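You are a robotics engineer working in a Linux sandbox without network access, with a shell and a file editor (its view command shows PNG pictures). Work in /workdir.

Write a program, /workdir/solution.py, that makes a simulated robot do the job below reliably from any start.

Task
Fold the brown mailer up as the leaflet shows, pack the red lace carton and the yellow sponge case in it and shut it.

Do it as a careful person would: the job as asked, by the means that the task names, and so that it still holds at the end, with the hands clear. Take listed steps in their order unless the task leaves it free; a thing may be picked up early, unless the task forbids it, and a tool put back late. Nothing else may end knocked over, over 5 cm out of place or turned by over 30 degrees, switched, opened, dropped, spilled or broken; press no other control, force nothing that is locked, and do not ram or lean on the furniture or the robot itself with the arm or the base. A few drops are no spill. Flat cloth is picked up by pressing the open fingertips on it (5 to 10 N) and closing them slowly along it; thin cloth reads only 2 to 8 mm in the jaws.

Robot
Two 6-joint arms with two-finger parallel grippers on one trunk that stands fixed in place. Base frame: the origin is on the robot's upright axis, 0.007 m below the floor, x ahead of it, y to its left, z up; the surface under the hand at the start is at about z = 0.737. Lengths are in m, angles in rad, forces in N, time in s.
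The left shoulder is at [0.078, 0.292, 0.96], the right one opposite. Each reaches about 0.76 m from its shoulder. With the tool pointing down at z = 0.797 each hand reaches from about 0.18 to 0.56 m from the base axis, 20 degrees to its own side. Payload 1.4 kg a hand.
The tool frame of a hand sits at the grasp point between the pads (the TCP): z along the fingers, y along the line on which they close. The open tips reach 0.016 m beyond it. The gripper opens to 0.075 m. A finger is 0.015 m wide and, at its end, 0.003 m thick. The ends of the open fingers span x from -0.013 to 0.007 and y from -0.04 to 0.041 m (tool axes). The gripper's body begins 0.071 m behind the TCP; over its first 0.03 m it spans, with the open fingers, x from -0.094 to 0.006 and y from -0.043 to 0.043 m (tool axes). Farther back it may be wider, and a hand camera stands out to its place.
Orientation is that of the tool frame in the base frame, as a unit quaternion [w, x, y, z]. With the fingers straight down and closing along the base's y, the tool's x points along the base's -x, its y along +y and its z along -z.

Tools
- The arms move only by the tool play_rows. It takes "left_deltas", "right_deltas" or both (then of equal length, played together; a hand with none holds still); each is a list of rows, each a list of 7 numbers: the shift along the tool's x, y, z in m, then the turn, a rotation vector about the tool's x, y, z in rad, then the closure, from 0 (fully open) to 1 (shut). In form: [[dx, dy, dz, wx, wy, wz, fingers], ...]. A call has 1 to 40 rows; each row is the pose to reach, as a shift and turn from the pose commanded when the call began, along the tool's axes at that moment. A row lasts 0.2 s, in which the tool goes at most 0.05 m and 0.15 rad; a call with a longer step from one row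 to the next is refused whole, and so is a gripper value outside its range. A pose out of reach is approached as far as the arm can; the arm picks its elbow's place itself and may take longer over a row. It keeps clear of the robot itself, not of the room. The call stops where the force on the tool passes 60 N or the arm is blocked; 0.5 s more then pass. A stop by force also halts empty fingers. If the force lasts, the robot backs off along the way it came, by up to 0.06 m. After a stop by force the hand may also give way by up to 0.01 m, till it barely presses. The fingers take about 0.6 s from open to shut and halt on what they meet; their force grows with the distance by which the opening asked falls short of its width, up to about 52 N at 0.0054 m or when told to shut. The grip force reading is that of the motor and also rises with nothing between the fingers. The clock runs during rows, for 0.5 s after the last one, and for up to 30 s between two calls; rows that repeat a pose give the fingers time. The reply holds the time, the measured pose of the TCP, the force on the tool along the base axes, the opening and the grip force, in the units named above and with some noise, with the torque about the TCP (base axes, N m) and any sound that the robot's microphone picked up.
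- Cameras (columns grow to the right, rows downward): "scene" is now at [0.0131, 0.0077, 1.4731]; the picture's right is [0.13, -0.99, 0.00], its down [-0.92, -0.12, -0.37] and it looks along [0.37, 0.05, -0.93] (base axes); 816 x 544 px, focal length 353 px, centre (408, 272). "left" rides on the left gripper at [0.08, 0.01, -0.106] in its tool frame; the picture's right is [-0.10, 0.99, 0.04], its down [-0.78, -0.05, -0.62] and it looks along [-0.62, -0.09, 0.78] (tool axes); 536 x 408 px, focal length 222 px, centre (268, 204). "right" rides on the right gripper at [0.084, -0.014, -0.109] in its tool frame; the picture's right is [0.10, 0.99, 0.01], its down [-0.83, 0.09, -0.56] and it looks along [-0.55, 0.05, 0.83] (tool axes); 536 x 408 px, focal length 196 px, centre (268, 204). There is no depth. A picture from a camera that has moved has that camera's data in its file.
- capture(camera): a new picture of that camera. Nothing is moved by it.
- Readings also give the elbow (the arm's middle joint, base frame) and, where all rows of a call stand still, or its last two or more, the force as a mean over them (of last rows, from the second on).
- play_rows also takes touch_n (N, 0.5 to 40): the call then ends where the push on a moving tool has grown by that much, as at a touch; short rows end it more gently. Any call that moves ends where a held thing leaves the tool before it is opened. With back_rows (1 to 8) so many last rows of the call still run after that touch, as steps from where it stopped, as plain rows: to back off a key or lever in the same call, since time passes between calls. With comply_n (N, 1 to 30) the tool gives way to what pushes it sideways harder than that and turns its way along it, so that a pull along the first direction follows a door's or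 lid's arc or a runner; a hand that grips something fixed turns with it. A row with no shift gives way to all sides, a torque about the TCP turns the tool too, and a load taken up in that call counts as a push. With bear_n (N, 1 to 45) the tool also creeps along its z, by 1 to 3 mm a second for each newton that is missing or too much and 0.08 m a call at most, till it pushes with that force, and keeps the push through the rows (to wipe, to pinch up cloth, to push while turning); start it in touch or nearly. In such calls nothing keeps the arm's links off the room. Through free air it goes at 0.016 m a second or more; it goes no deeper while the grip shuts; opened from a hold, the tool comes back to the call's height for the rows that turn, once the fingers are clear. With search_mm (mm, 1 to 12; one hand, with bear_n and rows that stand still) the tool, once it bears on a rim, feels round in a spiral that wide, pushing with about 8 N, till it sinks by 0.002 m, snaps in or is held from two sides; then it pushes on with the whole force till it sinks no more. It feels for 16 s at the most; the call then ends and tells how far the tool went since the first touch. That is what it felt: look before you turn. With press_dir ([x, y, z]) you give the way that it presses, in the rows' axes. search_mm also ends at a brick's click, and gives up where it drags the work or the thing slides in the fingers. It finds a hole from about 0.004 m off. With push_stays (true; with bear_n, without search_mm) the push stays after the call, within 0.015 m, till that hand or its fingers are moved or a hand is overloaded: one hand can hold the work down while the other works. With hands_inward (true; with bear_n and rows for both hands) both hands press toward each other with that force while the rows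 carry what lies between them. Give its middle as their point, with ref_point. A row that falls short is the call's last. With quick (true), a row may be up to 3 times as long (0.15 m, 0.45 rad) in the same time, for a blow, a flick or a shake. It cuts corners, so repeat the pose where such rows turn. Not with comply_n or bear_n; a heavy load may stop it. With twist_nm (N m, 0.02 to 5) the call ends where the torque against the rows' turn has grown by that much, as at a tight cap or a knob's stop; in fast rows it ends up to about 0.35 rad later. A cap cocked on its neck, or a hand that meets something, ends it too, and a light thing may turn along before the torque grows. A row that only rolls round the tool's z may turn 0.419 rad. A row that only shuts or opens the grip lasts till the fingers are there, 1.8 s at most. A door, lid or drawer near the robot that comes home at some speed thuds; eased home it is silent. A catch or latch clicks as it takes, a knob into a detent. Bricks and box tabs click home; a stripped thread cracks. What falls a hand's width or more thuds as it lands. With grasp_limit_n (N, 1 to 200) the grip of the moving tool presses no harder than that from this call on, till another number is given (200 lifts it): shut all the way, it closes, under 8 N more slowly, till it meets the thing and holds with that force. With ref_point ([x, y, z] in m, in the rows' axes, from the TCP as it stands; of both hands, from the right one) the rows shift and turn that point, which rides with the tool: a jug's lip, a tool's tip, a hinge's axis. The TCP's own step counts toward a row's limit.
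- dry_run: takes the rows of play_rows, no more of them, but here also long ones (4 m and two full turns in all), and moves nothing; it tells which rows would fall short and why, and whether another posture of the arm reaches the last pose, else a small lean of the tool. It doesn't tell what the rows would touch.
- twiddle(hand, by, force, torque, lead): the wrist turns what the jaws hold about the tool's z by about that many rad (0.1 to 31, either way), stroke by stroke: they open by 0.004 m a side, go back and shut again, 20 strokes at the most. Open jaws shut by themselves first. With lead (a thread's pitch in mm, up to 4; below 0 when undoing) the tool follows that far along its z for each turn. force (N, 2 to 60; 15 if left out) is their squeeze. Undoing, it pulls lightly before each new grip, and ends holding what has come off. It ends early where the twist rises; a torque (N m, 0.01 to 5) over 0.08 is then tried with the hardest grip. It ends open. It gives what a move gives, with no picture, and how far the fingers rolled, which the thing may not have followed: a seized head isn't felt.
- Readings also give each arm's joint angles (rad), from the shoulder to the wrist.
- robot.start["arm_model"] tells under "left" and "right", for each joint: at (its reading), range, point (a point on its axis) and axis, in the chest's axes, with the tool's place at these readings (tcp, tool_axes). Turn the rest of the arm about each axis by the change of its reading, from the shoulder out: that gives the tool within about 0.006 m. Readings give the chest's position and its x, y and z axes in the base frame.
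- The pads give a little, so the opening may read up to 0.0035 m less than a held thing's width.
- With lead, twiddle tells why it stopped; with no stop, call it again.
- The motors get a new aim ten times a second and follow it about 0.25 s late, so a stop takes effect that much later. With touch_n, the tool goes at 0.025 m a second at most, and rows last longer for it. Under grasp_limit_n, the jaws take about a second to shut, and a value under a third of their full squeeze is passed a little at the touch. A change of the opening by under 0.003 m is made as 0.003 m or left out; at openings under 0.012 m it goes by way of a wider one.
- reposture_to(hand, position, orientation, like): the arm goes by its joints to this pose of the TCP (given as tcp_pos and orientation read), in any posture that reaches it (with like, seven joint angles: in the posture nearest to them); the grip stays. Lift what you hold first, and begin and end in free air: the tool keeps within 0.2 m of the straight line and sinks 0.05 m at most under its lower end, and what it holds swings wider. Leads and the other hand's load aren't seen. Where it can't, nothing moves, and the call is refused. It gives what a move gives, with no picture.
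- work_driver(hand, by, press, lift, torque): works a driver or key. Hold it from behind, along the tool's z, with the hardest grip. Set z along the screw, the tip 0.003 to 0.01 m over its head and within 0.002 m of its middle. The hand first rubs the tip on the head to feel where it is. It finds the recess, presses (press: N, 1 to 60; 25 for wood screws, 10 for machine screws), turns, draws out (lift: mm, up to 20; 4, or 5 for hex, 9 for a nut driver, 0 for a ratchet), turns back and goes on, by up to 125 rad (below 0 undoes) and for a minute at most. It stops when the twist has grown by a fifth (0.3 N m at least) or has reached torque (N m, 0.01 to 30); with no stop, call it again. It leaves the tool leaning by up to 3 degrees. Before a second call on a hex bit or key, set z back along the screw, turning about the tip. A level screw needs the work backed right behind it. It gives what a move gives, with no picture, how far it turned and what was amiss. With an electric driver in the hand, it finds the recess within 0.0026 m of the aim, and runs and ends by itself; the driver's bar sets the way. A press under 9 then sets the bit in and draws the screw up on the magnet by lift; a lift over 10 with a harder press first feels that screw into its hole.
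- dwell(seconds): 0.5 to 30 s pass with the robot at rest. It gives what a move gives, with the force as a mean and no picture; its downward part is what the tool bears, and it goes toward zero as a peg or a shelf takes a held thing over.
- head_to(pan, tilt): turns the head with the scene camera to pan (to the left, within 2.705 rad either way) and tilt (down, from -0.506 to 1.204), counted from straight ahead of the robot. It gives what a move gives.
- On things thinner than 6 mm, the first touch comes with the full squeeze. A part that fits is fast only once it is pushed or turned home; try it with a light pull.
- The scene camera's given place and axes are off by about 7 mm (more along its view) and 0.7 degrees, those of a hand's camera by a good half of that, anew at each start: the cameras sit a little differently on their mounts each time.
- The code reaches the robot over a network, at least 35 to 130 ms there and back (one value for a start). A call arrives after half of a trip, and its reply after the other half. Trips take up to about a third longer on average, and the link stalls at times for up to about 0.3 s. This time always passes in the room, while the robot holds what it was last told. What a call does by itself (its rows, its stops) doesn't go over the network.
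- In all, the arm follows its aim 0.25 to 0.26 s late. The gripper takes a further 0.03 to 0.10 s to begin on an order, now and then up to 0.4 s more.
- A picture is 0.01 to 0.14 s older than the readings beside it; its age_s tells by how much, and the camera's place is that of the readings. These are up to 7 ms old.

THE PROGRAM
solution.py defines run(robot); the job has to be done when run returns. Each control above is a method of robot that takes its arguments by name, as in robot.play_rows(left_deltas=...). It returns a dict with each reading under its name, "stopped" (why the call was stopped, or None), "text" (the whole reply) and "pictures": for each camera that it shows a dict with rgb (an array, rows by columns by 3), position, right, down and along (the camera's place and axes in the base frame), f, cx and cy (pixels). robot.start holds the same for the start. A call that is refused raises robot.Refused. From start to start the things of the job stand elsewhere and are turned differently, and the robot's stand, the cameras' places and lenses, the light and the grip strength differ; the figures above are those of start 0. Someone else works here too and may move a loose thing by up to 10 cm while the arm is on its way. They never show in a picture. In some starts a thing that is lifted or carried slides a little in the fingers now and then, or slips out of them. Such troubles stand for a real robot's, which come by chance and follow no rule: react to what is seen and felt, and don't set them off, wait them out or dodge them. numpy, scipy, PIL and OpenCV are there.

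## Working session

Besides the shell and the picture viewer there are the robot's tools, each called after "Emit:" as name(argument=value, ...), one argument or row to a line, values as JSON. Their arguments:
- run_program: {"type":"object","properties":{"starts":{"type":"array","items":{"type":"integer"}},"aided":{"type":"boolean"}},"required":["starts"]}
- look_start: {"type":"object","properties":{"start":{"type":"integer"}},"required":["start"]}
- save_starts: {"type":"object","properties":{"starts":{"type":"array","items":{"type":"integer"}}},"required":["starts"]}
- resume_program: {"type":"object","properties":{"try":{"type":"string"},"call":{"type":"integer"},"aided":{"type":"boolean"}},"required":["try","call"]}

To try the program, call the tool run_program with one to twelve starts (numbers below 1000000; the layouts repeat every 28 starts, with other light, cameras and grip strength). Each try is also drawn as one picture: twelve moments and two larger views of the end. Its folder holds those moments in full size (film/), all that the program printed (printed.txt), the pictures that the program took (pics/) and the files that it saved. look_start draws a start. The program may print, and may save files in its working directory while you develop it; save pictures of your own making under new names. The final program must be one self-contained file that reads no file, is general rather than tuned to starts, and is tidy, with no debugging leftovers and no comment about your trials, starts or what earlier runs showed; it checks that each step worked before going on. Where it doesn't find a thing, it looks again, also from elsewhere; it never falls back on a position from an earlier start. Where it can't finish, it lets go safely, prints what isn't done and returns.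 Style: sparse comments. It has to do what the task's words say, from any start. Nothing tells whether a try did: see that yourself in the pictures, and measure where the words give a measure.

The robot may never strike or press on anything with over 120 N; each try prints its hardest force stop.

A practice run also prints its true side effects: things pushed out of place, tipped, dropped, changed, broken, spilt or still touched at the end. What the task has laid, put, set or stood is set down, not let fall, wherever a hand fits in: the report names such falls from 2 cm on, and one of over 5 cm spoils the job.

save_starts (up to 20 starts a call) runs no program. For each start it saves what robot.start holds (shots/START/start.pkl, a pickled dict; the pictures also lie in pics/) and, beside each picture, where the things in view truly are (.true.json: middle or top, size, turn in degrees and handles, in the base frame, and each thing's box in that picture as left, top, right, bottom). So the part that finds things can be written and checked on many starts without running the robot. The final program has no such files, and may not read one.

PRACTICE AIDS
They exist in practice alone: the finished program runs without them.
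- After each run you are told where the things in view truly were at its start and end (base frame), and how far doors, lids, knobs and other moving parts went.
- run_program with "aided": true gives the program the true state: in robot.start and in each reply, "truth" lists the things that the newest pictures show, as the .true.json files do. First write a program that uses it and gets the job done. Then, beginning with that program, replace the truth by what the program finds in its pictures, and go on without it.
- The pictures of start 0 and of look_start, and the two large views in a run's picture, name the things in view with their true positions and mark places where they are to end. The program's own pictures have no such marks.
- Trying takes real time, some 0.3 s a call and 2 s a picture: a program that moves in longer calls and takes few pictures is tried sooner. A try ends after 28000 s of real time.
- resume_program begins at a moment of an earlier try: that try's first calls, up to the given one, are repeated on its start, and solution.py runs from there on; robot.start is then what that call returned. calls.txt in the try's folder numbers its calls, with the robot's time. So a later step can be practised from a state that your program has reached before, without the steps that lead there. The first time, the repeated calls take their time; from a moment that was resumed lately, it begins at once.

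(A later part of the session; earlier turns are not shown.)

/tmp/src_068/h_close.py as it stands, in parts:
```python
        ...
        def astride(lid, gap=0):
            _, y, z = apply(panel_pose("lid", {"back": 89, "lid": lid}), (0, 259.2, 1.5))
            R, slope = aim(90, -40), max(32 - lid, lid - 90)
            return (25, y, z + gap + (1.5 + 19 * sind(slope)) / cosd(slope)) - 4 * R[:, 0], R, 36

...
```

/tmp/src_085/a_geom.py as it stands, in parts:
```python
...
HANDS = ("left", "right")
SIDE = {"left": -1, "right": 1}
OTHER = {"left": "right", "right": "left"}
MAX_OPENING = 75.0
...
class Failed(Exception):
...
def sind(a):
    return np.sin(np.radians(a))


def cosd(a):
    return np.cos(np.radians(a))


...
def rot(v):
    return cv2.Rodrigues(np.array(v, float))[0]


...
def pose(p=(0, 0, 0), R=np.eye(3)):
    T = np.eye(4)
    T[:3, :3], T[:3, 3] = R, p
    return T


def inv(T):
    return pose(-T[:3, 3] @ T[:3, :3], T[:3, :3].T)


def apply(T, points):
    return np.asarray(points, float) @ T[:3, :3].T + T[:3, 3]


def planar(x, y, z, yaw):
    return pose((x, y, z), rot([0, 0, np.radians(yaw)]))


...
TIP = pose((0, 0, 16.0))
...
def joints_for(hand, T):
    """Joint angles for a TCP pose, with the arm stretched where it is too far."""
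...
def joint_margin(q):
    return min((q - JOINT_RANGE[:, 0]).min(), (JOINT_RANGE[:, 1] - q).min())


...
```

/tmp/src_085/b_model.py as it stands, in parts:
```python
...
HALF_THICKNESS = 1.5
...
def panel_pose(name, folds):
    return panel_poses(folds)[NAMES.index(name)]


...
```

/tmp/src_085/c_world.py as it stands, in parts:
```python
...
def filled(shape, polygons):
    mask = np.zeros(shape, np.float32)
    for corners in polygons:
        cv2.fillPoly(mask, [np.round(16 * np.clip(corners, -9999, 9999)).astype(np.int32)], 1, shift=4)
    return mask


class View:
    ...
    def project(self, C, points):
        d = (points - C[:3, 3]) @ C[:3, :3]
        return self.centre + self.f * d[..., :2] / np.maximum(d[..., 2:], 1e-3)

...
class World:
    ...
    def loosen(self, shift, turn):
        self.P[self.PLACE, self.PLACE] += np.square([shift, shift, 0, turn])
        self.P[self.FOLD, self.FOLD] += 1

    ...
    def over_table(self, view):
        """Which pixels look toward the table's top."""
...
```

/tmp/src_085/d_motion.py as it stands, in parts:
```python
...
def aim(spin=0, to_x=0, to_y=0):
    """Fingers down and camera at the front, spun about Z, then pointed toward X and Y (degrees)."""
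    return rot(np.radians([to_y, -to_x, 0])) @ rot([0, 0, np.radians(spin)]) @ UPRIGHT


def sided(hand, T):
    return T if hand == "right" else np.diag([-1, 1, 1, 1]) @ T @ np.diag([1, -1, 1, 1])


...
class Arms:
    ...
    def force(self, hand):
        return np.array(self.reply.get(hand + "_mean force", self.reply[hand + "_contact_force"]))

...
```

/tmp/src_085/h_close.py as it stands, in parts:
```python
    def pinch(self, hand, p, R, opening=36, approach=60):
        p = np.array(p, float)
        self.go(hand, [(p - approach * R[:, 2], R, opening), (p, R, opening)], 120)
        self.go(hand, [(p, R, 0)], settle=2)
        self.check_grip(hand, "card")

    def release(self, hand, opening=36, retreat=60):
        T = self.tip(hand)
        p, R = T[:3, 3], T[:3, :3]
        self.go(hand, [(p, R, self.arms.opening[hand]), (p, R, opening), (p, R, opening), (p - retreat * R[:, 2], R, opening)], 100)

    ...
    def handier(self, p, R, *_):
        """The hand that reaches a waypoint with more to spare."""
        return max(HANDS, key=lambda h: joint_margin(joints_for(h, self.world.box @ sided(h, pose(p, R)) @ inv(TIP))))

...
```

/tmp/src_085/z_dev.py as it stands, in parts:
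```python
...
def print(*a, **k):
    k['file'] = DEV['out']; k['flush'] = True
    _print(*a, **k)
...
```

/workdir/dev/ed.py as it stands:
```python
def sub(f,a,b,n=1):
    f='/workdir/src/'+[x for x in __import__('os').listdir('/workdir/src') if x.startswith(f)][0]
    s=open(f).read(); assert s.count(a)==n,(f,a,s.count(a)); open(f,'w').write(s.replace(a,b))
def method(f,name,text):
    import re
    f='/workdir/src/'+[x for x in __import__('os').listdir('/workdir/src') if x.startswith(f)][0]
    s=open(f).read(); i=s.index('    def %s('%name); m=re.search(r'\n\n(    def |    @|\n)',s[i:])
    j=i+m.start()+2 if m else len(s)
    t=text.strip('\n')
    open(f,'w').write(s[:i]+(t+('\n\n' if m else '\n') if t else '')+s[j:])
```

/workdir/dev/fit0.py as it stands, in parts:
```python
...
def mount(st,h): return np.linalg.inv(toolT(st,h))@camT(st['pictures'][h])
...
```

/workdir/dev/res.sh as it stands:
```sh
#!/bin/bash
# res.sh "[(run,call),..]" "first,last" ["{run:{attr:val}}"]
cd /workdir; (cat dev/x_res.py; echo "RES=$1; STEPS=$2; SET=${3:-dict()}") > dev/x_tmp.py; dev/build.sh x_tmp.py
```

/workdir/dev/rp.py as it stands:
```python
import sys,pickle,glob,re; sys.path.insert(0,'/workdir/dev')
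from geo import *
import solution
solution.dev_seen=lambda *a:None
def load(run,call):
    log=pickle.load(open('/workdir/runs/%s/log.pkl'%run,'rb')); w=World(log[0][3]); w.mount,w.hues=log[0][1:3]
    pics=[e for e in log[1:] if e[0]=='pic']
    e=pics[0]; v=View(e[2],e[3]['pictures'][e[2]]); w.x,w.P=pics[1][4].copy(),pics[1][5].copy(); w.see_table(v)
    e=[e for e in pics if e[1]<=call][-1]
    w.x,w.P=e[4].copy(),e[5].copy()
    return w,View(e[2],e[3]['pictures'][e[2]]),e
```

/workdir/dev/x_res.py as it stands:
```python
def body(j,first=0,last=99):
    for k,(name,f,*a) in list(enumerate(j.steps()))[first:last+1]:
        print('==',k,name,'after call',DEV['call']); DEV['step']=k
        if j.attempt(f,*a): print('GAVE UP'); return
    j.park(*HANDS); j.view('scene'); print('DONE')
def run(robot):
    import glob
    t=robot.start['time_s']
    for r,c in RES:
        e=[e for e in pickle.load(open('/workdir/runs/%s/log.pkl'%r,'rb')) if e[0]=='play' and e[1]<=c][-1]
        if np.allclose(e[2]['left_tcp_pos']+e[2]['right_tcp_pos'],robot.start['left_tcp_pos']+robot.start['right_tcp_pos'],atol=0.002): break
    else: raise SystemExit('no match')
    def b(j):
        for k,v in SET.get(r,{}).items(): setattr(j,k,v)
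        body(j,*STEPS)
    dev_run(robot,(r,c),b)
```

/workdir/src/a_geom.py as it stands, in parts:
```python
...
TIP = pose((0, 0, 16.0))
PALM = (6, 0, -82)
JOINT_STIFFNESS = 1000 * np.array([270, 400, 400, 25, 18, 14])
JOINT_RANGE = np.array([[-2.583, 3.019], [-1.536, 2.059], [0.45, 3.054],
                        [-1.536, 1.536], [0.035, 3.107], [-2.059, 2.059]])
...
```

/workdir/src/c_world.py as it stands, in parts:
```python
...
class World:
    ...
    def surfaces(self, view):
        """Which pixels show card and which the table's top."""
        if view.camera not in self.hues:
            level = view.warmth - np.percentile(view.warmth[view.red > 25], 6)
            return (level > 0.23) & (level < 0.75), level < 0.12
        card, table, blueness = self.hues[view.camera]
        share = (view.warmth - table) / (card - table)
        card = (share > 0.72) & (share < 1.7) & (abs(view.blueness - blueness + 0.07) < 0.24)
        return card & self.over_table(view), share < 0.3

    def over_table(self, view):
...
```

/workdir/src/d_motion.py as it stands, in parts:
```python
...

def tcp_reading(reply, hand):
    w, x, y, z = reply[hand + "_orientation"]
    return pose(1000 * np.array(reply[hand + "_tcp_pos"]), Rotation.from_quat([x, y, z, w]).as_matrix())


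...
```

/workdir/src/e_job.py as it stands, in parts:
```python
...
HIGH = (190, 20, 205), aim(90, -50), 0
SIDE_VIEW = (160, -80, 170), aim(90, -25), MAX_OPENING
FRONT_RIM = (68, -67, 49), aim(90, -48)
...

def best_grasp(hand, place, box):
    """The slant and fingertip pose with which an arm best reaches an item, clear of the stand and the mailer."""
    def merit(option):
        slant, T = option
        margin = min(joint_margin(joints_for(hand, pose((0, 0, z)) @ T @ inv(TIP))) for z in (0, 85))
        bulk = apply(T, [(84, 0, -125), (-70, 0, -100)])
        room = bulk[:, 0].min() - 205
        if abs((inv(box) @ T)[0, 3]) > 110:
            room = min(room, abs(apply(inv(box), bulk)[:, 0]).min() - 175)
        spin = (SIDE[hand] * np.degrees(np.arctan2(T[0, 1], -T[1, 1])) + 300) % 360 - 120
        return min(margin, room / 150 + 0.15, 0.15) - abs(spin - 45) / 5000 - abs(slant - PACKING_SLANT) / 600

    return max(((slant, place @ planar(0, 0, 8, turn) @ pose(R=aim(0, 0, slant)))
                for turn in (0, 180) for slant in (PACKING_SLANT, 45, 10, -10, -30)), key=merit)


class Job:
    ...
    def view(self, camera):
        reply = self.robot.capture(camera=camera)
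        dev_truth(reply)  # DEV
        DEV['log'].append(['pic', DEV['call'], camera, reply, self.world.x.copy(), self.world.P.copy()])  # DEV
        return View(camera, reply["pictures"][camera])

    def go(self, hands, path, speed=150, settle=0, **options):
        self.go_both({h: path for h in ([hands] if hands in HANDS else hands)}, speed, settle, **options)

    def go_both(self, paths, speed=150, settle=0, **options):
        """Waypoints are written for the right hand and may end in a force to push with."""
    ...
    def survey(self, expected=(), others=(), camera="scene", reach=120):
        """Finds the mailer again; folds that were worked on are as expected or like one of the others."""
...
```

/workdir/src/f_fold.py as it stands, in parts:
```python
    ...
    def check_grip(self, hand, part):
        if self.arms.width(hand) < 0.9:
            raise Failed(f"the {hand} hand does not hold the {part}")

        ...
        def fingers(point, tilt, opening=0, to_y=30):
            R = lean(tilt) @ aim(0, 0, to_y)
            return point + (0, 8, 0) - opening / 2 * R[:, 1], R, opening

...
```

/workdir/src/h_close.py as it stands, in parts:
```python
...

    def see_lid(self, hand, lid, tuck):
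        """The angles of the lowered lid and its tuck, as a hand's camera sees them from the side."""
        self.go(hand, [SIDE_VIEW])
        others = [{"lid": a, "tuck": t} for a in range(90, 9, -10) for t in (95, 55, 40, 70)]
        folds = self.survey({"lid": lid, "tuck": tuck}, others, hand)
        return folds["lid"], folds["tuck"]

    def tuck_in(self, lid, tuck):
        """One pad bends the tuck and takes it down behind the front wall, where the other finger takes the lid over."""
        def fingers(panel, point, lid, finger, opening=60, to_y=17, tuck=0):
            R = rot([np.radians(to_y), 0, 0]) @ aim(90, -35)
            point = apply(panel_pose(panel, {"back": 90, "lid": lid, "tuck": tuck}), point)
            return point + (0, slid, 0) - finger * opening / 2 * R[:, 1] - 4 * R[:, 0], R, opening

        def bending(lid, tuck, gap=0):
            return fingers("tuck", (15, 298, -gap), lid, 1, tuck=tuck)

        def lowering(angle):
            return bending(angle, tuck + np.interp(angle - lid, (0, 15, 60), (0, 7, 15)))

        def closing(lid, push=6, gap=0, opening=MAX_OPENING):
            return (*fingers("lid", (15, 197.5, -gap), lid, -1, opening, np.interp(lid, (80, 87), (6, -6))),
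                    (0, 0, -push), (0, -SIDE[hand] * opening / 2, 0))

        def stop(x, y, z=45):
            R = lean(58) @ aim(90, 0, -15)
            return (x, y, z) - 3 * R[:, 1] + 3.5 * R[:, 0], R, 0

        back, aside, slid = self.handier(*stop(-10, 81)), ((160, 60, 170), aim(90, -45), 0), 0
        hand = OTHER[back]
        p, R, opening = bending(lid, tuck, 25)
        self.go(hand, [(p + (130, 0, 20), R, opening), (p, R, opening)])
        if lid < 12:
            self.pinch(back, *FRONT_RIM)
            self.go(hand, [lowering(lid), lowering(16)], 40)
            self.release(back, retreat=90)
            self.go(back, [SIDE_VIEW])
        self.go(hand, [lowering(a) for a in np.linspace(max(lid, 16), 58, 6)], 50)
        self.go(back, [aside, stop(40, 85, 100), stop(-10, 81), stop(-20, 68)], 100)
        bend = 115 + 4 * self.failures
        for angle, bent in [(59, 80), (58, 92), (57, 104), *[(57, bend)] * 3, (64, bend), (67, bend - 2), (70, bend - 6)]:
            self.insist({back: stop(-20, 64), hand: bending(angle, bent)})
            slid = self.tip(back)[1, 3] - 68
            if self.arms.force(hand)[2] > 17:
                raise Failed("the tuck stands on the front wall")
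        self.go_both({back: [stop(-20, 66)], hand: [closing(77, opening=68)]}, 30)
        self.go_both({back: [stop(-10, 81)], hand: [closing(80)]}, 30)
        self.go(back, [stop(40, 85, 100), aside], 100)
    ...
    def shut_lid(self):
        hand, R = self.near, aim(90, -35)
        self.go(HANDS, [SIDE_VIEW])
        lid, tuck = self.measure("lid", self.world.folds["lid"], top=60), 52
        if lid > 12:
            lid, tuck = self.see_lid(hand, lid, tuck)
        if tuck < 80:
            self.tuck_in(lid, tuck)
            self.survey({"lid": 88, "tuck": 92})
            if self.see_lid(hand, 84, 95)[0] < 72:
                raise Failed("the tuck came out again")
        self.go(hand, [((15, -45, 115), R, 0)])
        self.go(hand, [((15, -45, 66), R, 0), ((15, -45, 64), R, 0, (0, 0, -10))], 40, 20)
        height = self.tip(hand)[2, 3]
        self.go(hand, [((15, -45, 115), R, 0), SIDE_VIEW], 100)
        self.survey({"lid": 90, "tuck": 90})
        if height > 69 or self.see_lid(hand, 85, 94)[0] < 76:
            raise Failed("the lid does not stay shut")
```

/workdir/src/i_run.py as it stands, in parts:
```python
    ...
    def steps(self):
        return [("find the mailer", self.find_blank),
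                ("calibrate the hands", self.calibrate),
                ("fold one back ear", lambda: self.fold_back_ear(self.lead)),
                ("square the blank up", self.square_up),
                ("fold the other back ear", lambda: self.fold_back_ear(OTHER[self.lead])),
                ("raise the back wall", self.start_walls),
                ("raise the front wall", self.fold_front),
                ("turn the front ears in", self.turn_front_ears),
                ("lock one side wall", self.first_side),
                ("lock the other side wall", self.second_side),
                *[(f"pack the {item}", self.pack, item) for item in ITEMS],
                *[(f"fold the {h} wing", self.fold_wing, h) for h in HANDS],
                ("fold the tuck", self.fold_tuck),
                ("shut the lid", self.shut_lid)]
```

```bash
cd /workdir && cp -r src /tmp/src_089 && cd dev && python3 - <<'EOF'
from ed import *
sub('c','''        return card & self.over_table(view), share < 0.3
''','''        return card & self.over_table(view), (share < 0.3) & self.past_fingers(view)

    def past_fingers(self, view):
        """Which pixels are not taken up by the camera's own open fingers."""
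        if view.camera not in HANDS:
            return True
        corners = (view.project(self.mount[view.camera], FINGER * (1, s, 1)) for s in (-1, 1))
        return filled(view.red.shape, [cv2.convexHull(np.float32(uv))[:, 0] for uv in corners]) == 0
''')
sub('a','''PALM = (6, 0, -82)
''','''PALM = (6, 0, -82)
FINGER = np.array([(7, 36, 17), (7, 42, 17), (-13, 36, 17), (-55, 36, -71), (10, 36, -71), (10, 72, -71)])
''')
sub('e','SIDE_VIEW = (160, -80, 170), aim(90, -25), MAX_OPENING','SIDE_VIEW = (170, -80, 180), aim(90, -40), MAX_OPENING')
method('h','fold_tuck','''
    def see_tuck(self, *angles):
        guesses = [{"tuck": tuck, "lid": self.world.folds["lid"] + off} for tuck in angles for off in (0, -5, 5)]
        folds = self.survey(guesses[0], guesses[1:])
        return folds["lid"], folds["tuck"]

    def bend_tuck(self):
        def holding(lid, tuck):
            T = panel_pose("tuck", {"back": 89, "lid": lid, "tuck": tuck})
            T = T @ pose((60, 288, 1.5), rot([-np.pi / 2, 0, 0]) @ aim(90, -42))
            return T[:3, 3], T[:3, :3], 0

        hand, (lid, tuck) = self.handier(*holding(-29, 105)), self.see_tuck(0, 15, 30, 52)
        if tuck > 30:
            return
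        self.go(hand, [((170, 0, 230), aim(90, -45), 36), ((130, 50, 230), aim(90, -45), 36)])
        self.pinch(OTHER[hand], *FRONT_RIM)
        self.pinch(hand, *holding(lid, tuck)[:2], approach=50)
        self.go(hand, [holding(-0.28 * a, a) for a in np.linspace(tuck + 15, 105, 7)], 60, 5)
        self.check_grip(hand, "tuck")
        self.go(hand, [holding(-10, 75), holding(10, 55)], 60)
        self.release(hand, retreat=50)
        self.release(OTHER[hand], retreat=90)
        self.go_both({hand: [((170, -20, 240), aim(90, -45), 36), SIDE_VIEW], OTHER[hand]: [SIDE_VIEW]})
        if self.see_tuck(52, 30, 15, 0)[1] < 30:
            raise Failed("the tuck took no set")

    def crease_tuck(self):
        """One finger takes the half-bent tuck round and squeezes it toward the other, which backs the lid."""
        lid, tuck = self.see_tuck(52, 30, 72)
        start = astride(lid, tuck, 0, 16)
        hand = self.handier(*start)
        self.go(hand, [shifted(start, (150, -30, 45)), shifted(start, (0, 0, 45)), shifted(start, (0, 0, 5))])
        path = [astride(lid, a, 0, gap) for a, gap in ((75, 16), (100, 14), (115, 4), (138 + 6 * self.failures, 0))]
        self.go(hand, path, 25, 15)
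        end = astride(lid, 70, 0, 16)
        self.go(hand, [path[1], end, shifted(end, (0, 0, 35)), shifted(end, (150, -30, 35)), SIDE_VIEW], 100)
        if self.see_tuck(72, 52, 30)[1] < 62:
            raise Failed("the tuck springs back too far")
''')
method('h','see_lid','''
    def see_lid(self, hand, lid, tuck):
        """The angles of the lowered lid and its tuck, as a hand's camera sees them from the side."""
        self.go(hand, [SIDE_VIEW])
        self.world.loosen(10, 2)
        others = [{"lid": a, "tuck": t} for a in range(90, 9, -10) for t in (95, 78, 62, 45)]
        folds = self.survey({"lid": lid, "tuck": tuck}, others, hand)
        return folds["lid"], folds["tuck"]
''')
method('h','tuck_in','''
    def tuck_in(self, lid, tuck):
        """The fingers ride down on the lid's crease, squeeze the tuck in and take it behind the front wall."""
        def lowering(angle):
            return astride(angle, np.interp(angle, (0, 45), (100, tuck + 8)), max(angle - 55, -12))

        def closing(angle, push=0):
            R = rot([np.radians(np.interp(angle, (74, 87), (6, -6))), 0, 0]) @ aim(90, -35)
            point = apply(panel_pose("lid", {"back": 90, "lid": angle}), (15, 216, 0))
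            return (point + MAX_OPENING / 2 * R[:, 1] - 4 * R[:, 0], R, MAX_OPENING,
                    (0, 0, -push), (0, -SIDE[hand] * MAX_OPENING / 2, 0))

        hand = self.handier(*lowering(40))
        start = astride(lid, tuck, max(lid - 55, -12), 10)
        self.go(hand, [shifted(start, (150, 0, 45)), shifted(start, (0, 0, 45)), shifted(start, (0, 0, 5))])
        if lid < 12:
            self.pinch(OTHER[hand], *FRONT_RIM)
            self.go(hand, [astride(lid, 100, -12, 10), lowering(lid), lowering(14)], 40)
            self.release(OTHER[hand], retreat=90)
            self.go(OTHER[hand], [SIDE_VIEW])
        self.go(hand, [lowering(a) for a in np.linspace(np.clip(lid, 20, 60), 60, 6)], 40)
        self.go(hand, [shifted(lowering(60), (0, y, 0)) for y in (-10, 5)], 20)
        self.go(hand, [shifted(astride(60, 122, 17), (0, 10, 0))], 8, 2)
        self.go(hand, [shifted(astride(a, 122, a - 43), (0, 8, 0)) for a in (66, 72)], 20)
        if self.arms.force(hand)[2] > 17:
            raise Failed("the tuck stands on the front wall")
        self.go(hand, [closing(74, 3), closing(80, 6)], 30)
        lid, tuck = self.see_lid(OTHER[hand], 79, 97)
        if lid < 70 or tuck < 87:
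            raise Failed("the tuck is not inside the front wall")
        self.go(hand, [closing(a, 9) for a in (83, 87, 90)], 30, 15)
        self.go(hand, [shifted(closing(90), (0, 0, 40)), SIDE_VIEW], 80)
''')
sub('h','''top=60), 52
''','''top=60), 72
''')
sub('h','if tuck < 80:\n            self.tuck_in','if lid < 68 or tuck < 87:\n            self.tuck_in')
sub('i','''("fold the tuck", self.fold_tuck),''','''("bend the tuck", self.bend_tuck),
                ("crease the tuck", self.crease_tuck),''')
sub('e','''def best_grasp(''','''def astride(lid, tuck, to_y, gap=0):
    """The waypoint with one fingertip on the tuck and the other on the lid, or that far off it."""
    R = rot([np.radians(to_y), 0, 0]) @ aim(90, -35)
    opening = min((30 * sind(tuck) + HALF_THICKNESS * (1 - cosd(tuck)) + gap) / cosd(lid - to_y), MAX_OPENING)
    point = apply(panel_pose("tuck", {"back": 89.5, "lid": lid, "tuck": tuck}), (15, 289.2, 0))
    return point - opening / 2 * R[:, 1] - 4 * R[:, 0], R, opening


def best_grasp(''')
sub('d','''def tcp_reading(''','''def shifted(waypoint, by):
    return np.add(waypoint[0], by), *waypoint[1:]


def tcp_reading(''')
EOF
cd ..; dev/res.sh "[('089_start123',249),('089_start138',261)]" 15,16; python3 - <<'EOF'
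import sys; sys.path.insert(0,'/workdir/dev')
from rp import *
from geo import *
import itertools
for a in ((0,50,0,16),(0,138,0),(0,100,-12),(20,90,-12),(43,80,-12),(60,80,5),(72,122,29)):
    p,R,o=astride(*a)
    ms=[max(joint_margin(joints_for(h,planar(x,y,730,-90+w)@sided(h,pose(p,R))@inv(TIP))) for h in HANDS) for x,y,w in itertools.product((350,385,430),(-50,0,50),(-8,0,8))]
    print(a,p.round(),round(o),R[:,1].round(2),'min %.2f med %.2f'%(min(ms),np.median(ms)))
w,v,e=load('089_start138',316)
im=v.rgb.copy(); im[~w.past_fingers(v),1]=255; cv2.imwrite('pics/a.jpg',im[...,::-1])
EOF
```

```text
(0, 50, 0, 16) [ 12.  66. 217.] 40 [-0. -1.  0.] min 0.24 med 0.57
(0, 138, 0) [ 12.  58. 175.] 23 [-0. -1.  0.] min 0.50 med 0.75
(0, 100, -12) [ 12.  54. 190.] 32 [-0.   -0.98  0.21] min -0.21 med 0.41
(20, 90, -12) [ 12.  14. 177.] 37 [-0.   -0.98  0.21] min 0.30 med 0.59
(43, 80, -12) [ 12. -20. 142.] 54 [-0.   -0.98  0.21] min 0.57 med 0.80
(60, 80, 5) [ 12. -39. 113.] 54 [-0.   -1.   -0.09] min 0.88 med 1.07
(72, 122, 29) [ 12. -35.  87.] 38 [-0.   -0.87 -0.48] min 0.53 med 0.78
```

View /workdir/pics/a.jpg

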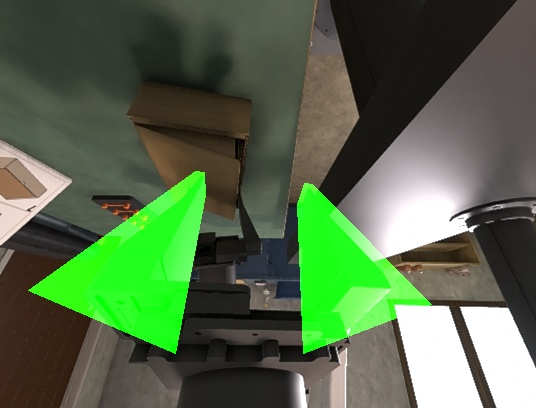

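```bash
cd /workdir && wc -l src/* && cat src/h_close.py
```

```text
  169 src/a_geom.py
   97 src/b_model.py
  316 src/c_world.py
  109 src/d_motion.py
  177 src/e_job.py
  268 src/f_fold.py
   77 src/g_pack.py
  139 src/h_close.py
   56 src/i_run.py
  106 src/z_dev.py
 1514 total

    def pinch(self, hand, p, R, opening=36, approach=60):
        p = np.array(p, float)
        self.go(hand, [(p - approach * R[:, 2], R, opening), (p, R, opening)], 120)
        self.go(hand, [(p, R, 0)], settle=2)
        self.check_grip(hand, "card")

    def release(self, hand, opening=36, retreat=60):
        T = self.tip(hand)
        p, R = T[:3, 3], T[:3, :3]
        self.go(hand, [(p, R, self.arms.opening[hand]), (p, R, opening), (p, R, opening), (p - retreat * R[:, 2], R, opening)], 100)

    def crease_wing(self, hand, top):
        def finger(angle, radius=45, push=4, gap=1.5):
            R = rot([0, 0, -np.radians(min(angle, 90))]) @ aim(90, -40)
            R = lean(np.interp(angle, (30, 90, 145), (0, 15, 20))) @ R
            normal = np.array([sind(angle), cosd(angle), 0])
            point = (97, 68, 150) + radius * np.array([cosd(angle), -sind(angle), 0]) + gap * normal
            return touching(point, normal, R), R, 0, -push * normal

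        self.go(hand, [finger(0, 110, 0, 22), finger(0, 45, 0, 22)])
        self.go(hand, [finger(a) for a in np.linspace(10, 90, 6)], 50)
        self.go(hand, [finger(a) for a in np.linspace(100, top, 5)], 50, 25)
        self.go(hand, [finger(a, push=0) for a in (120, 95, 70)] + [finger(60, 90, 0, 30)], 80)

    def fold_wing(self, hand):
        wing = hand + " wing"
        self.survey()
        for top in (156, 166, 174):
            self.go(HANDS, [HIGH])
            self.pinch(OTHER[hand], (64, 69, 180), aim(90, -52), approach=75)
            self.crease_wing(hand, top)
            self.release(OTHER[hand], retreat=75)
            self.go(HANDS, [((200, -30, 170), aim(90, -45), 0)])
            if self.measure(wing, 88) > 83:
                return
        raise Failed(f"the {wing} springs back too far")

    def handier(self, p, R, *_):
        """The hand that reaches a waypoint with more to spare."""
        return max(HANDS, key=lambda h: joint_margin(joints_for(h, self.world.box @ sided(h, pose(p, R)) @ inv(TIP))))

    def see_tuck(self, *angles):
        guesses = [{"tuck": tuck, "lid": self.world.folds["lid"] + off} for tuck in angles for off in (0, -5, 5)]
        folds = self.survey(guesses[0], guesses[1:])
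        return folds["lid"], folds["tuck"]

    def bend_tuck(self):
        def holding(lid, tuck):
            T = panel_pose("tuck", {"back": 89, "lid": lid, "tuck": tuck})
            T = T @ pose((60, 288, 1.5), rot([-np.pi / 2, 0, 0]) @ aim(90, -42))
            return T[:3, 3], T[:3, :3], 0

        hand, (lid, tuck) = self.handier(*holding(-29, 105)), self.see_tuck(0, 15, 30, 52)
        if tuck > 30:
            return
        self.go(hand, [((170, 0, 230), aim(90, -45), 36), ((130, 50, 230), aim(90, -45), 36)])
        self.pinch(OTHER[hand], *FRONT_RIM)
        self.pinch(hand, *holding(lid, tuck)[:2], approach=50)
        self.go(hand, [holding(-0.28 * a, a) for a in np.linspace(tuck + 15, 105, 7)], 60, 5)
        self.check_grip(hand, "tuck")
        self.go(hand, [holding(-10, 75), holding(10, 55)], 60)
        self.release(hand, retreat=50)
        self.release(OTHER[hand], retreat=90)
        self.go_both({hand: [((170, -20, 240), aim(90, -45), 36), SIDE_VIEW], OTHER[hand]: [SIDE_VIEW]})
        if self.see_tuck(52, 30, 15, 0)[1] < 30:
            raise Failed("the tuck took no set")

    def crease_tuck(self):
        """One finger takes the half-bent tuck round and squeezes it toward the other, which backs the lid."""
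        lid, tuck = self.see_tuck(52, 30, 72)
        start = astride(lid, tuck, 0, 16)
        hand = self.handier(*start)
        self.go(hand, [shifted(start, (150, -30, 45)), shifted(start, (0, 0, 45)), shifted(start, (0, 0, 5))])
        path = [astride(lid, a, 0, gap) for a, gap in ((75, 16), (100, 14), (115, 4), (138 + 6 * self.failures, 0))]
        self.go(hand, path, 25, 15)
        end = astride(lid, 70, 0, 16)
        self.go(hand, [path[1], end, shifted(end, (0, 0, 35)), shifted(end, (150, -30, 35)), SIDE_VIEW], 100)
        if self.see_tuck(72, 52, 30)[1] < 62:
            raise Failed("the tuck springs back too far")

    def see_lid(self, hand, lid, tuck):
        """The angles of the lowered lid and its tuck, as a hand's camera sees them from the side."""
        self.go(hand, [SIDE_VIEW])
        self.world.loosen(10, 2)
        others = [{"lid": a, "tuck": t} for a in range(90, 9, -10) for t in (95, 78, 62, 45)]
        folds = self.survey({"lid": lid, "tuck": tuck}, others, hand)
        return folds["lid"], folds["tuck"]

    def tuck_in(self, lid, tuck):
        """The fingers ride down on the lid's crease, squeeze the tuck in and take it behind the front wall."""
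        def lowering(angle):
            return astride(angle, np.interp(angle, (0, 45), (100, tuck + 8)), max(angle - 55, -12))

        def closing(angle, push=0):
            R = rot([np.radians(np.interp(angle, (74, 87), (6, -6))), 0, 0]) @ aim(90, -35)
            point = apply(panel_pose("lid", {"back": 90, "lid": angle}), (15, 216, 0))
            return (point + MAX_OPENING / 2 * R[:, 1] - 4 * R[:, 0], R, MAX_OPENING,
                    (0, 0, -push), (0, -SIDE[hand] * MAX_OPENING / 2, 0))

        hand = self.handier(*lowering(40))
        start = astride(lid, tuck, max(lid - 55, -12), 10)
        self.go(hand, [shifted(start, (150, 0, 45)), shifted(start, (0, 0, 45)), shifted(start, (0, 0, 5))])
        if lid < 12:
            self.pinch(OTHER[hand], *FRONT_RIM)
            self.go(hand, [astride(lid, 100, -12, 10), lowering(lid), lowering(14)], 40)
            self.release(OTHER[hand], retreat=90)
            self.go(OTHER[hand], [SIDE_VIEW])
        self.go(hand, [lowering(a) for a in np.linspace(np.clip(lid, 20, 60), 60, 6)], 40)
        self.go(hand, [shifted(lowering(60), (0, y, 0)) for y in (-10, 5)], 20)
        self.go(hand, [shifted(astride(60, 122, 17), (0, 10, 0))], 8, 2)
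        self.go(hand, [shifted(astride(a, 122, a - 43), (0, 8, 0)) for a in (66, 72)], 20)
        if self.arms.force(hand)[2] > 17:
            raise Failed("the tuck stands on the front wall")
        self.go(hand, [closing(74, 3), closing(80, 6)], 30)
        lid, tuck = self.see_lid(OTHER[hand], 79, 97)
        if lid < 70 or tuck < 87:
            raise Failed("the tuck is not inside the front wall")
        self.go(hand, [closing(a, 9) for a in (83, 87, 90)], 30, 15)
        self.go(hand, [shifted(closing(90), (0, 0, 40)), SIDE_VIEW], 80)

    def shut_lid(self):
        hand, R = self.near, aim(90, -35)
        self.go(HANDS, [SIDE_VIEW])
        lid, tuck = self.measure("lid", self.world.folds["lid"], top=60), 72
        if lid > 12:
            lid, tuck = self.see_lid(hand, lid, tuck)
        if lid < 68 or tuck < 87:
            self.tuck_in(lid, tuck)
            self.survey({"lid": 88, "tuck": 92})
            if self.see_lid(hand, 84, 95)[0] < 72:
                raise Failed("the tuck came out again")
        self.go(hand, [((15, -45, 115), R, 0)])
        self.go(hand, [((15, -45, 66), R, 0), ((15, -45, 64), R, 0, (0, 0, -10))], 40, 20)
        height = self.tip(hand)[2, 3]
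        self.go(hand, [((15, -45, 115), R, 0), SIDE_VIEW], 100)
        self.survey({"lid": 90, "tuck": 90})
        if height > 69 or self.see_lid(hand, 85, 94)[0] < 76:
            raise Failed("the lid does not stay shut")
```

```bash
cd /workdir && cat src/i_run.py && cat src/z_dev.py && cat dev/res.sh dev/build.sh
```

```text
    def succeeds(self, action, *arguments):
        try:
            action(*arguments)
            return True
        except (Failed, self.robot.Refused) as trouble:
            self.trouble = trouble
            print("RETRY", action.__name__, trouble)  # DEV
            return False

    def let_go(self, hand):
        width, T = self.arms.width(hand), self.tip(hand)
        retreat = np.clip(130 - T[0, 3], 30, 150) if T[0, 2] < -0.5 else 30
        self.release(hand, min(width + 45, MAX_OPENING) if width > 0.9 else 0, retreat)

    def look_around(self):
        self.park(*HANDS)
        self.survey(reach=240)
        self.leave(*HANDS)

    def back_off(self):
        """Lets go and takes both hands clear."""
        for _ in range(3):
            self.succeeds(self.go_both, {h: [(T[:3, 3], T[:3, :3], self.arms.opening[h])]
                                         for h in HANDS for T in [self.tip(h)]})
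            hands = sorted(HANDS, key=self.arms.width, reverse=True)
            if all([self.succeeds(action, hand) for action in (self.let_go, self.leave) for hand in hands]):
                break
        if self.lost:
            self.succeeds(self.look_around)

    def attempt(self, step, *arguments):
        """Tries a step a few times; gives what went wrong, if it never worked."""
        for self.failures in range(4):
            if self.succeeds(step, *arguments):
                return None
            trouble = self.trouble
            self.back_off()
        return trouble

    def steps(self):
        return [("find the mailer", self.find_blank),
                ("calibrate the hands", self.calibrate),
                ("fold one back ear", lambda: self.fold_back_ear(self.lead)),
                ("square the blank up", self.square_up),
                ("fold the other back ear", lambda: self.fold_back_ear(OTHER[self.lead])),
                ("raise the back wall", self.start_walls),
                ("raise the front wall", self.fold_front),
                ("turn the front ears in", self.turn_front_ears),
                ("lock one side wall", self.first_side),
                ("lock the other side wall", self.second_side),
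                *[(f"pack the {item}", self.pack, item) for item in ITEMS],
                *[(f"fold the {h} wing", self.fold_wing, h) for h in HANDS],
                ("bend the tuck", self.bend_tuck),
                ("crease the tuck", self.crease_tuck),
                ("shut the lid", self.shut_lid)]


import pickle, time, os
np.set_printoptions(precision=1, suppress=True, linewidth=200)
DEV = dict(n=0, log=[], verbose=True, call=0, out=None)
_print = print
def print(*a, **k):
    k['file'] = DEV['out']; k['flush'] = True
    _print(*a, **k)
class Counted:
    def __init__(s, r): s.r = r; s.start = r.start; s.Refused = r.Refused
    def __getattr__(s, n):
        def f(**k):
            out = getattr(s.r, n)(**k); DEV['call'] += 1
            return out
        return f
def dev_played(arms, rows):
    r = arms.reply
    DEV['log'].append(('play', DEV['call'], {k: v for k, v in r.items() if k != 'pictures'}, dict(arms.command), dict(arms.opening), arms.world.x.copy(), arms.world.P.copy()))
    extra = [l for l in r['text'].split('\n') if not l.startswith(('left_', 'right_', 'left joints', 'right joints', 'chest', 'head', 'time_s', 'stops so far'))]
    B = inv(arms.world.box)
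    s = '#%d t%.0f' % (DEV['call'], r['time_s'])
    for h in HANDS:
        p = (B @ arms.tip(h))[:3, 3]; e = p - (B @ arms.target(h))[:3, 3]
        if h in rows or np.linalg.norm(e - DEV.get('e' + h, e)) > 1.5:
            DEV['e' + h] = e
            s += ' | %s %s e%s F%s w%.0f' % (h[0].upper() if h in rows else h[0], p.round(0).astype(int).tolist(), e.round(0).astype(int).tolist(), (B[:3, :3] @ r[h + '_contact_force']).round(0).astype(int).tolist(), arms.width(h))
    f = dev_names(r.get('truth', [])); was = DEV.setdefault('f', {})
    ch = {k: f[k] for k in CREASES if k in f and abs(f[k] - was.get(k, 0)) > 0.9}; was.update(ch)
    for t in r.get('truth', []):
        if t['name'] == 'brown mailer':
            m = (t['centre'], t['yaw'], t['tilt'])
            if m != DEV.get('m'): s += ' BOX%s %s %s' % m
            DEV['m'] = m
    if DEV['verbose'] or extra: print(s.replace(', ', ','), dev_short(ch), *extra)
def dev_names(truth):
    return {t['name'].replace('brown mailer ', '').replace(' wall', '').replace('lid wing', 'wing').replace(' flap', ''): t['now'] for t in truth if 'now' in t}
def dev_draw(world, view, im=None, k=1):
    im = view.rgb.copy() if im is None else im
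    C = world.camera(view)[0]
    poses = world.box @ panel_poses(world.folds)
    pts = np.einsum('nij,nj->ni', poses[EDGE_PANEL, :3, :3], EDGE_POINT) + poses[EDGE_PANEL, :3, 3]
    vis = first_hit(poses, C[:3, 3], pts)[0] > np.linalg.norm(pts - C[:3, 3], axis=1) - 4
    uv = view.project(C, pts[vis])
    for u in uv[view.shows(uv)]: cv2.circle(im, tuple(np.round((u + .5) * k - .5).astype(int)), 0 if k == 1 else 1, (0, 255, 255), -1)
    return im
def dev_seen(world, view, uv, agree):
    DEV['n'] += 1
    im = dev_draw(world, view)
    for u, a in zip(uv, agree): cv2.circle(im, tuple(np.round(u).astype(int)), 1, (255, 0, 255) if a else (255, 0, 0), -1)
    cv2.imwrite('seen_%02d.jpg' % DEV['n'], im[..., ::-1])
    print('  seen', DEV['n'], view.camera, agree.sum(), 'of', len(uv), world.x[world.PLACE], dev_short({k: v for k, v in world.folds.items() if abs(v) > 1}))
def dev_short(f):
    return ' '.join('%s=%.0f' % (k.replace('left ', 'L').replace('right ', 'R').replace('front ear', 'fe').replace('back ear', 'be'), v) for k, v in f.items())
def dev_truth(r):
    if 'truth' not in r: return
    f = {}
    for t in r['truth']:
        n = t['name'].replace('brown mailer ', '').replace(' wall', '').replace('lid wing', 'wing').replace(' flap', '')
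        if 'now' in t: f[n] = t['now']
        if n == 'brown mailer': print('  TRUE', t['centre'], t['yaw'], 'tilt', t['tilt'], end=' ')
    print(dev_short({k: f[k] for k in CREASES if k in f and abs(f[k]) > 0.6})); DEV.setdefault('f', {}).update(f)
    return f
def dev_run(robot, resume, body):
    DEV['out'] = open('log.txt', 'w')
    robot = Counted(robot)
    if resume:
        run, call = resume; DEV['call'] = call
        log = pickle.load(open('/workdir/runs/%s/log.pkl' % run, 'rb'))
        if run.startswith('006'): log = log[:1] + [(e[0], e[1] - 1, *e[2:]) for e in log[1:]]
        robot.start = log[0][3]
    job = Job(robot)
    if resume:
        job.world.mount, job.world.hues = log[0][1:3]
        e = [e for e in log if e[0] == 'play' and e[1] <= call][-1]
        job.arms.command, job.arms.opening, job.arms.reply = dict(e[3]), dict(e[4]), e[2]
        if e[2]['stopped'] or run.startswith('048'): job.arms.command = {h: tcp_reading(e[2], h) for h in HANDS}
        for e in log[1:]:
            if e[1] <= call and e[0] == 'play': DEV.setdefault('f', {}).update(dev_names(e[2].get('truth', [])))
        e = [e for e in log[1:] if e[1] <= call][-1]
        job.world.x, job.world.P = e[-2].copy(), e[-1].copy()
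    DEV['log'].append(('head', job.world.mount, job.world.hues, robot.start))
    if resume: DEV['log'] += [e for e in log[1:] if e[1] <= call and e[0] == 'play']
    try:
        body(job)
    except Exception:
        import traceback; print(''.join(l for l in traceback.format_exc().splitlines(True) if not l.strip().startswith(('~', '^'))))
    pickle.dump(DEV['log'], open('log.pkl', 'wb'))
def dev_tr(j, cam='scene'):
    v = j.view(cam); return v
def dev_f(j, cam):
    j.view(cam)
    r = DEV['log'][-1][3]
    return {t['name'].replace('brown mailer ', '').replace(' wall', '').replace('lid wing', 'wing').replace(' flap', ''): t['now'] for t in r['truth'] if 'now' in t}
def dev_dry(robot, deltas):
    r = robot.dry_run(**deltas)
    if r['text'] not in DEV.setdefault('dry', set()): print('DRY', {k: v for k, v in r.items() if k != 'truth'})
    DEV['dry'].add(r['text'])
def dev_look(j, h):
    a = j.tip(h); j.look(h); b = j.tip(h)
    print('   tip moved', between(a, b)[:3], np.degrees(between(a, b)[3:]), 'play', j.world.x[j.world.PLAY][:3], np.degrees(j.world.x[j.world.PLAY][3:]))
def dev_sync(j):
    """believe the true folds, then look"""
    j.view('scene'); f = dict(DEV['f'])
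    for k in CREASES: j.world.expect(k, f.get(k, 0), 0.5)
    j.world.loosen(4, 1.5); j.look('scene')
#!/bin/bash
# res.sh "[(run,call),..]" "first,last" ["{run:{attr:val}}"]
cd /workdir; (cat dev/x_res.py; echo "RES=$1; STEPS=$2; SET=${3:-dict()}") > dev/x_tmp.py; dev/build.sh x_tmp.py
#!/bin/bash
# usage: build.sh exp.py
cd /workdir && cat src/a_geom.py src/b_model.py src/c_world.py src/d_motion.py src/e_job.py src/[f-y]_*.py src/z_dev.py dev/$1 > solution.py && python3 -m py_compile solution.py
```

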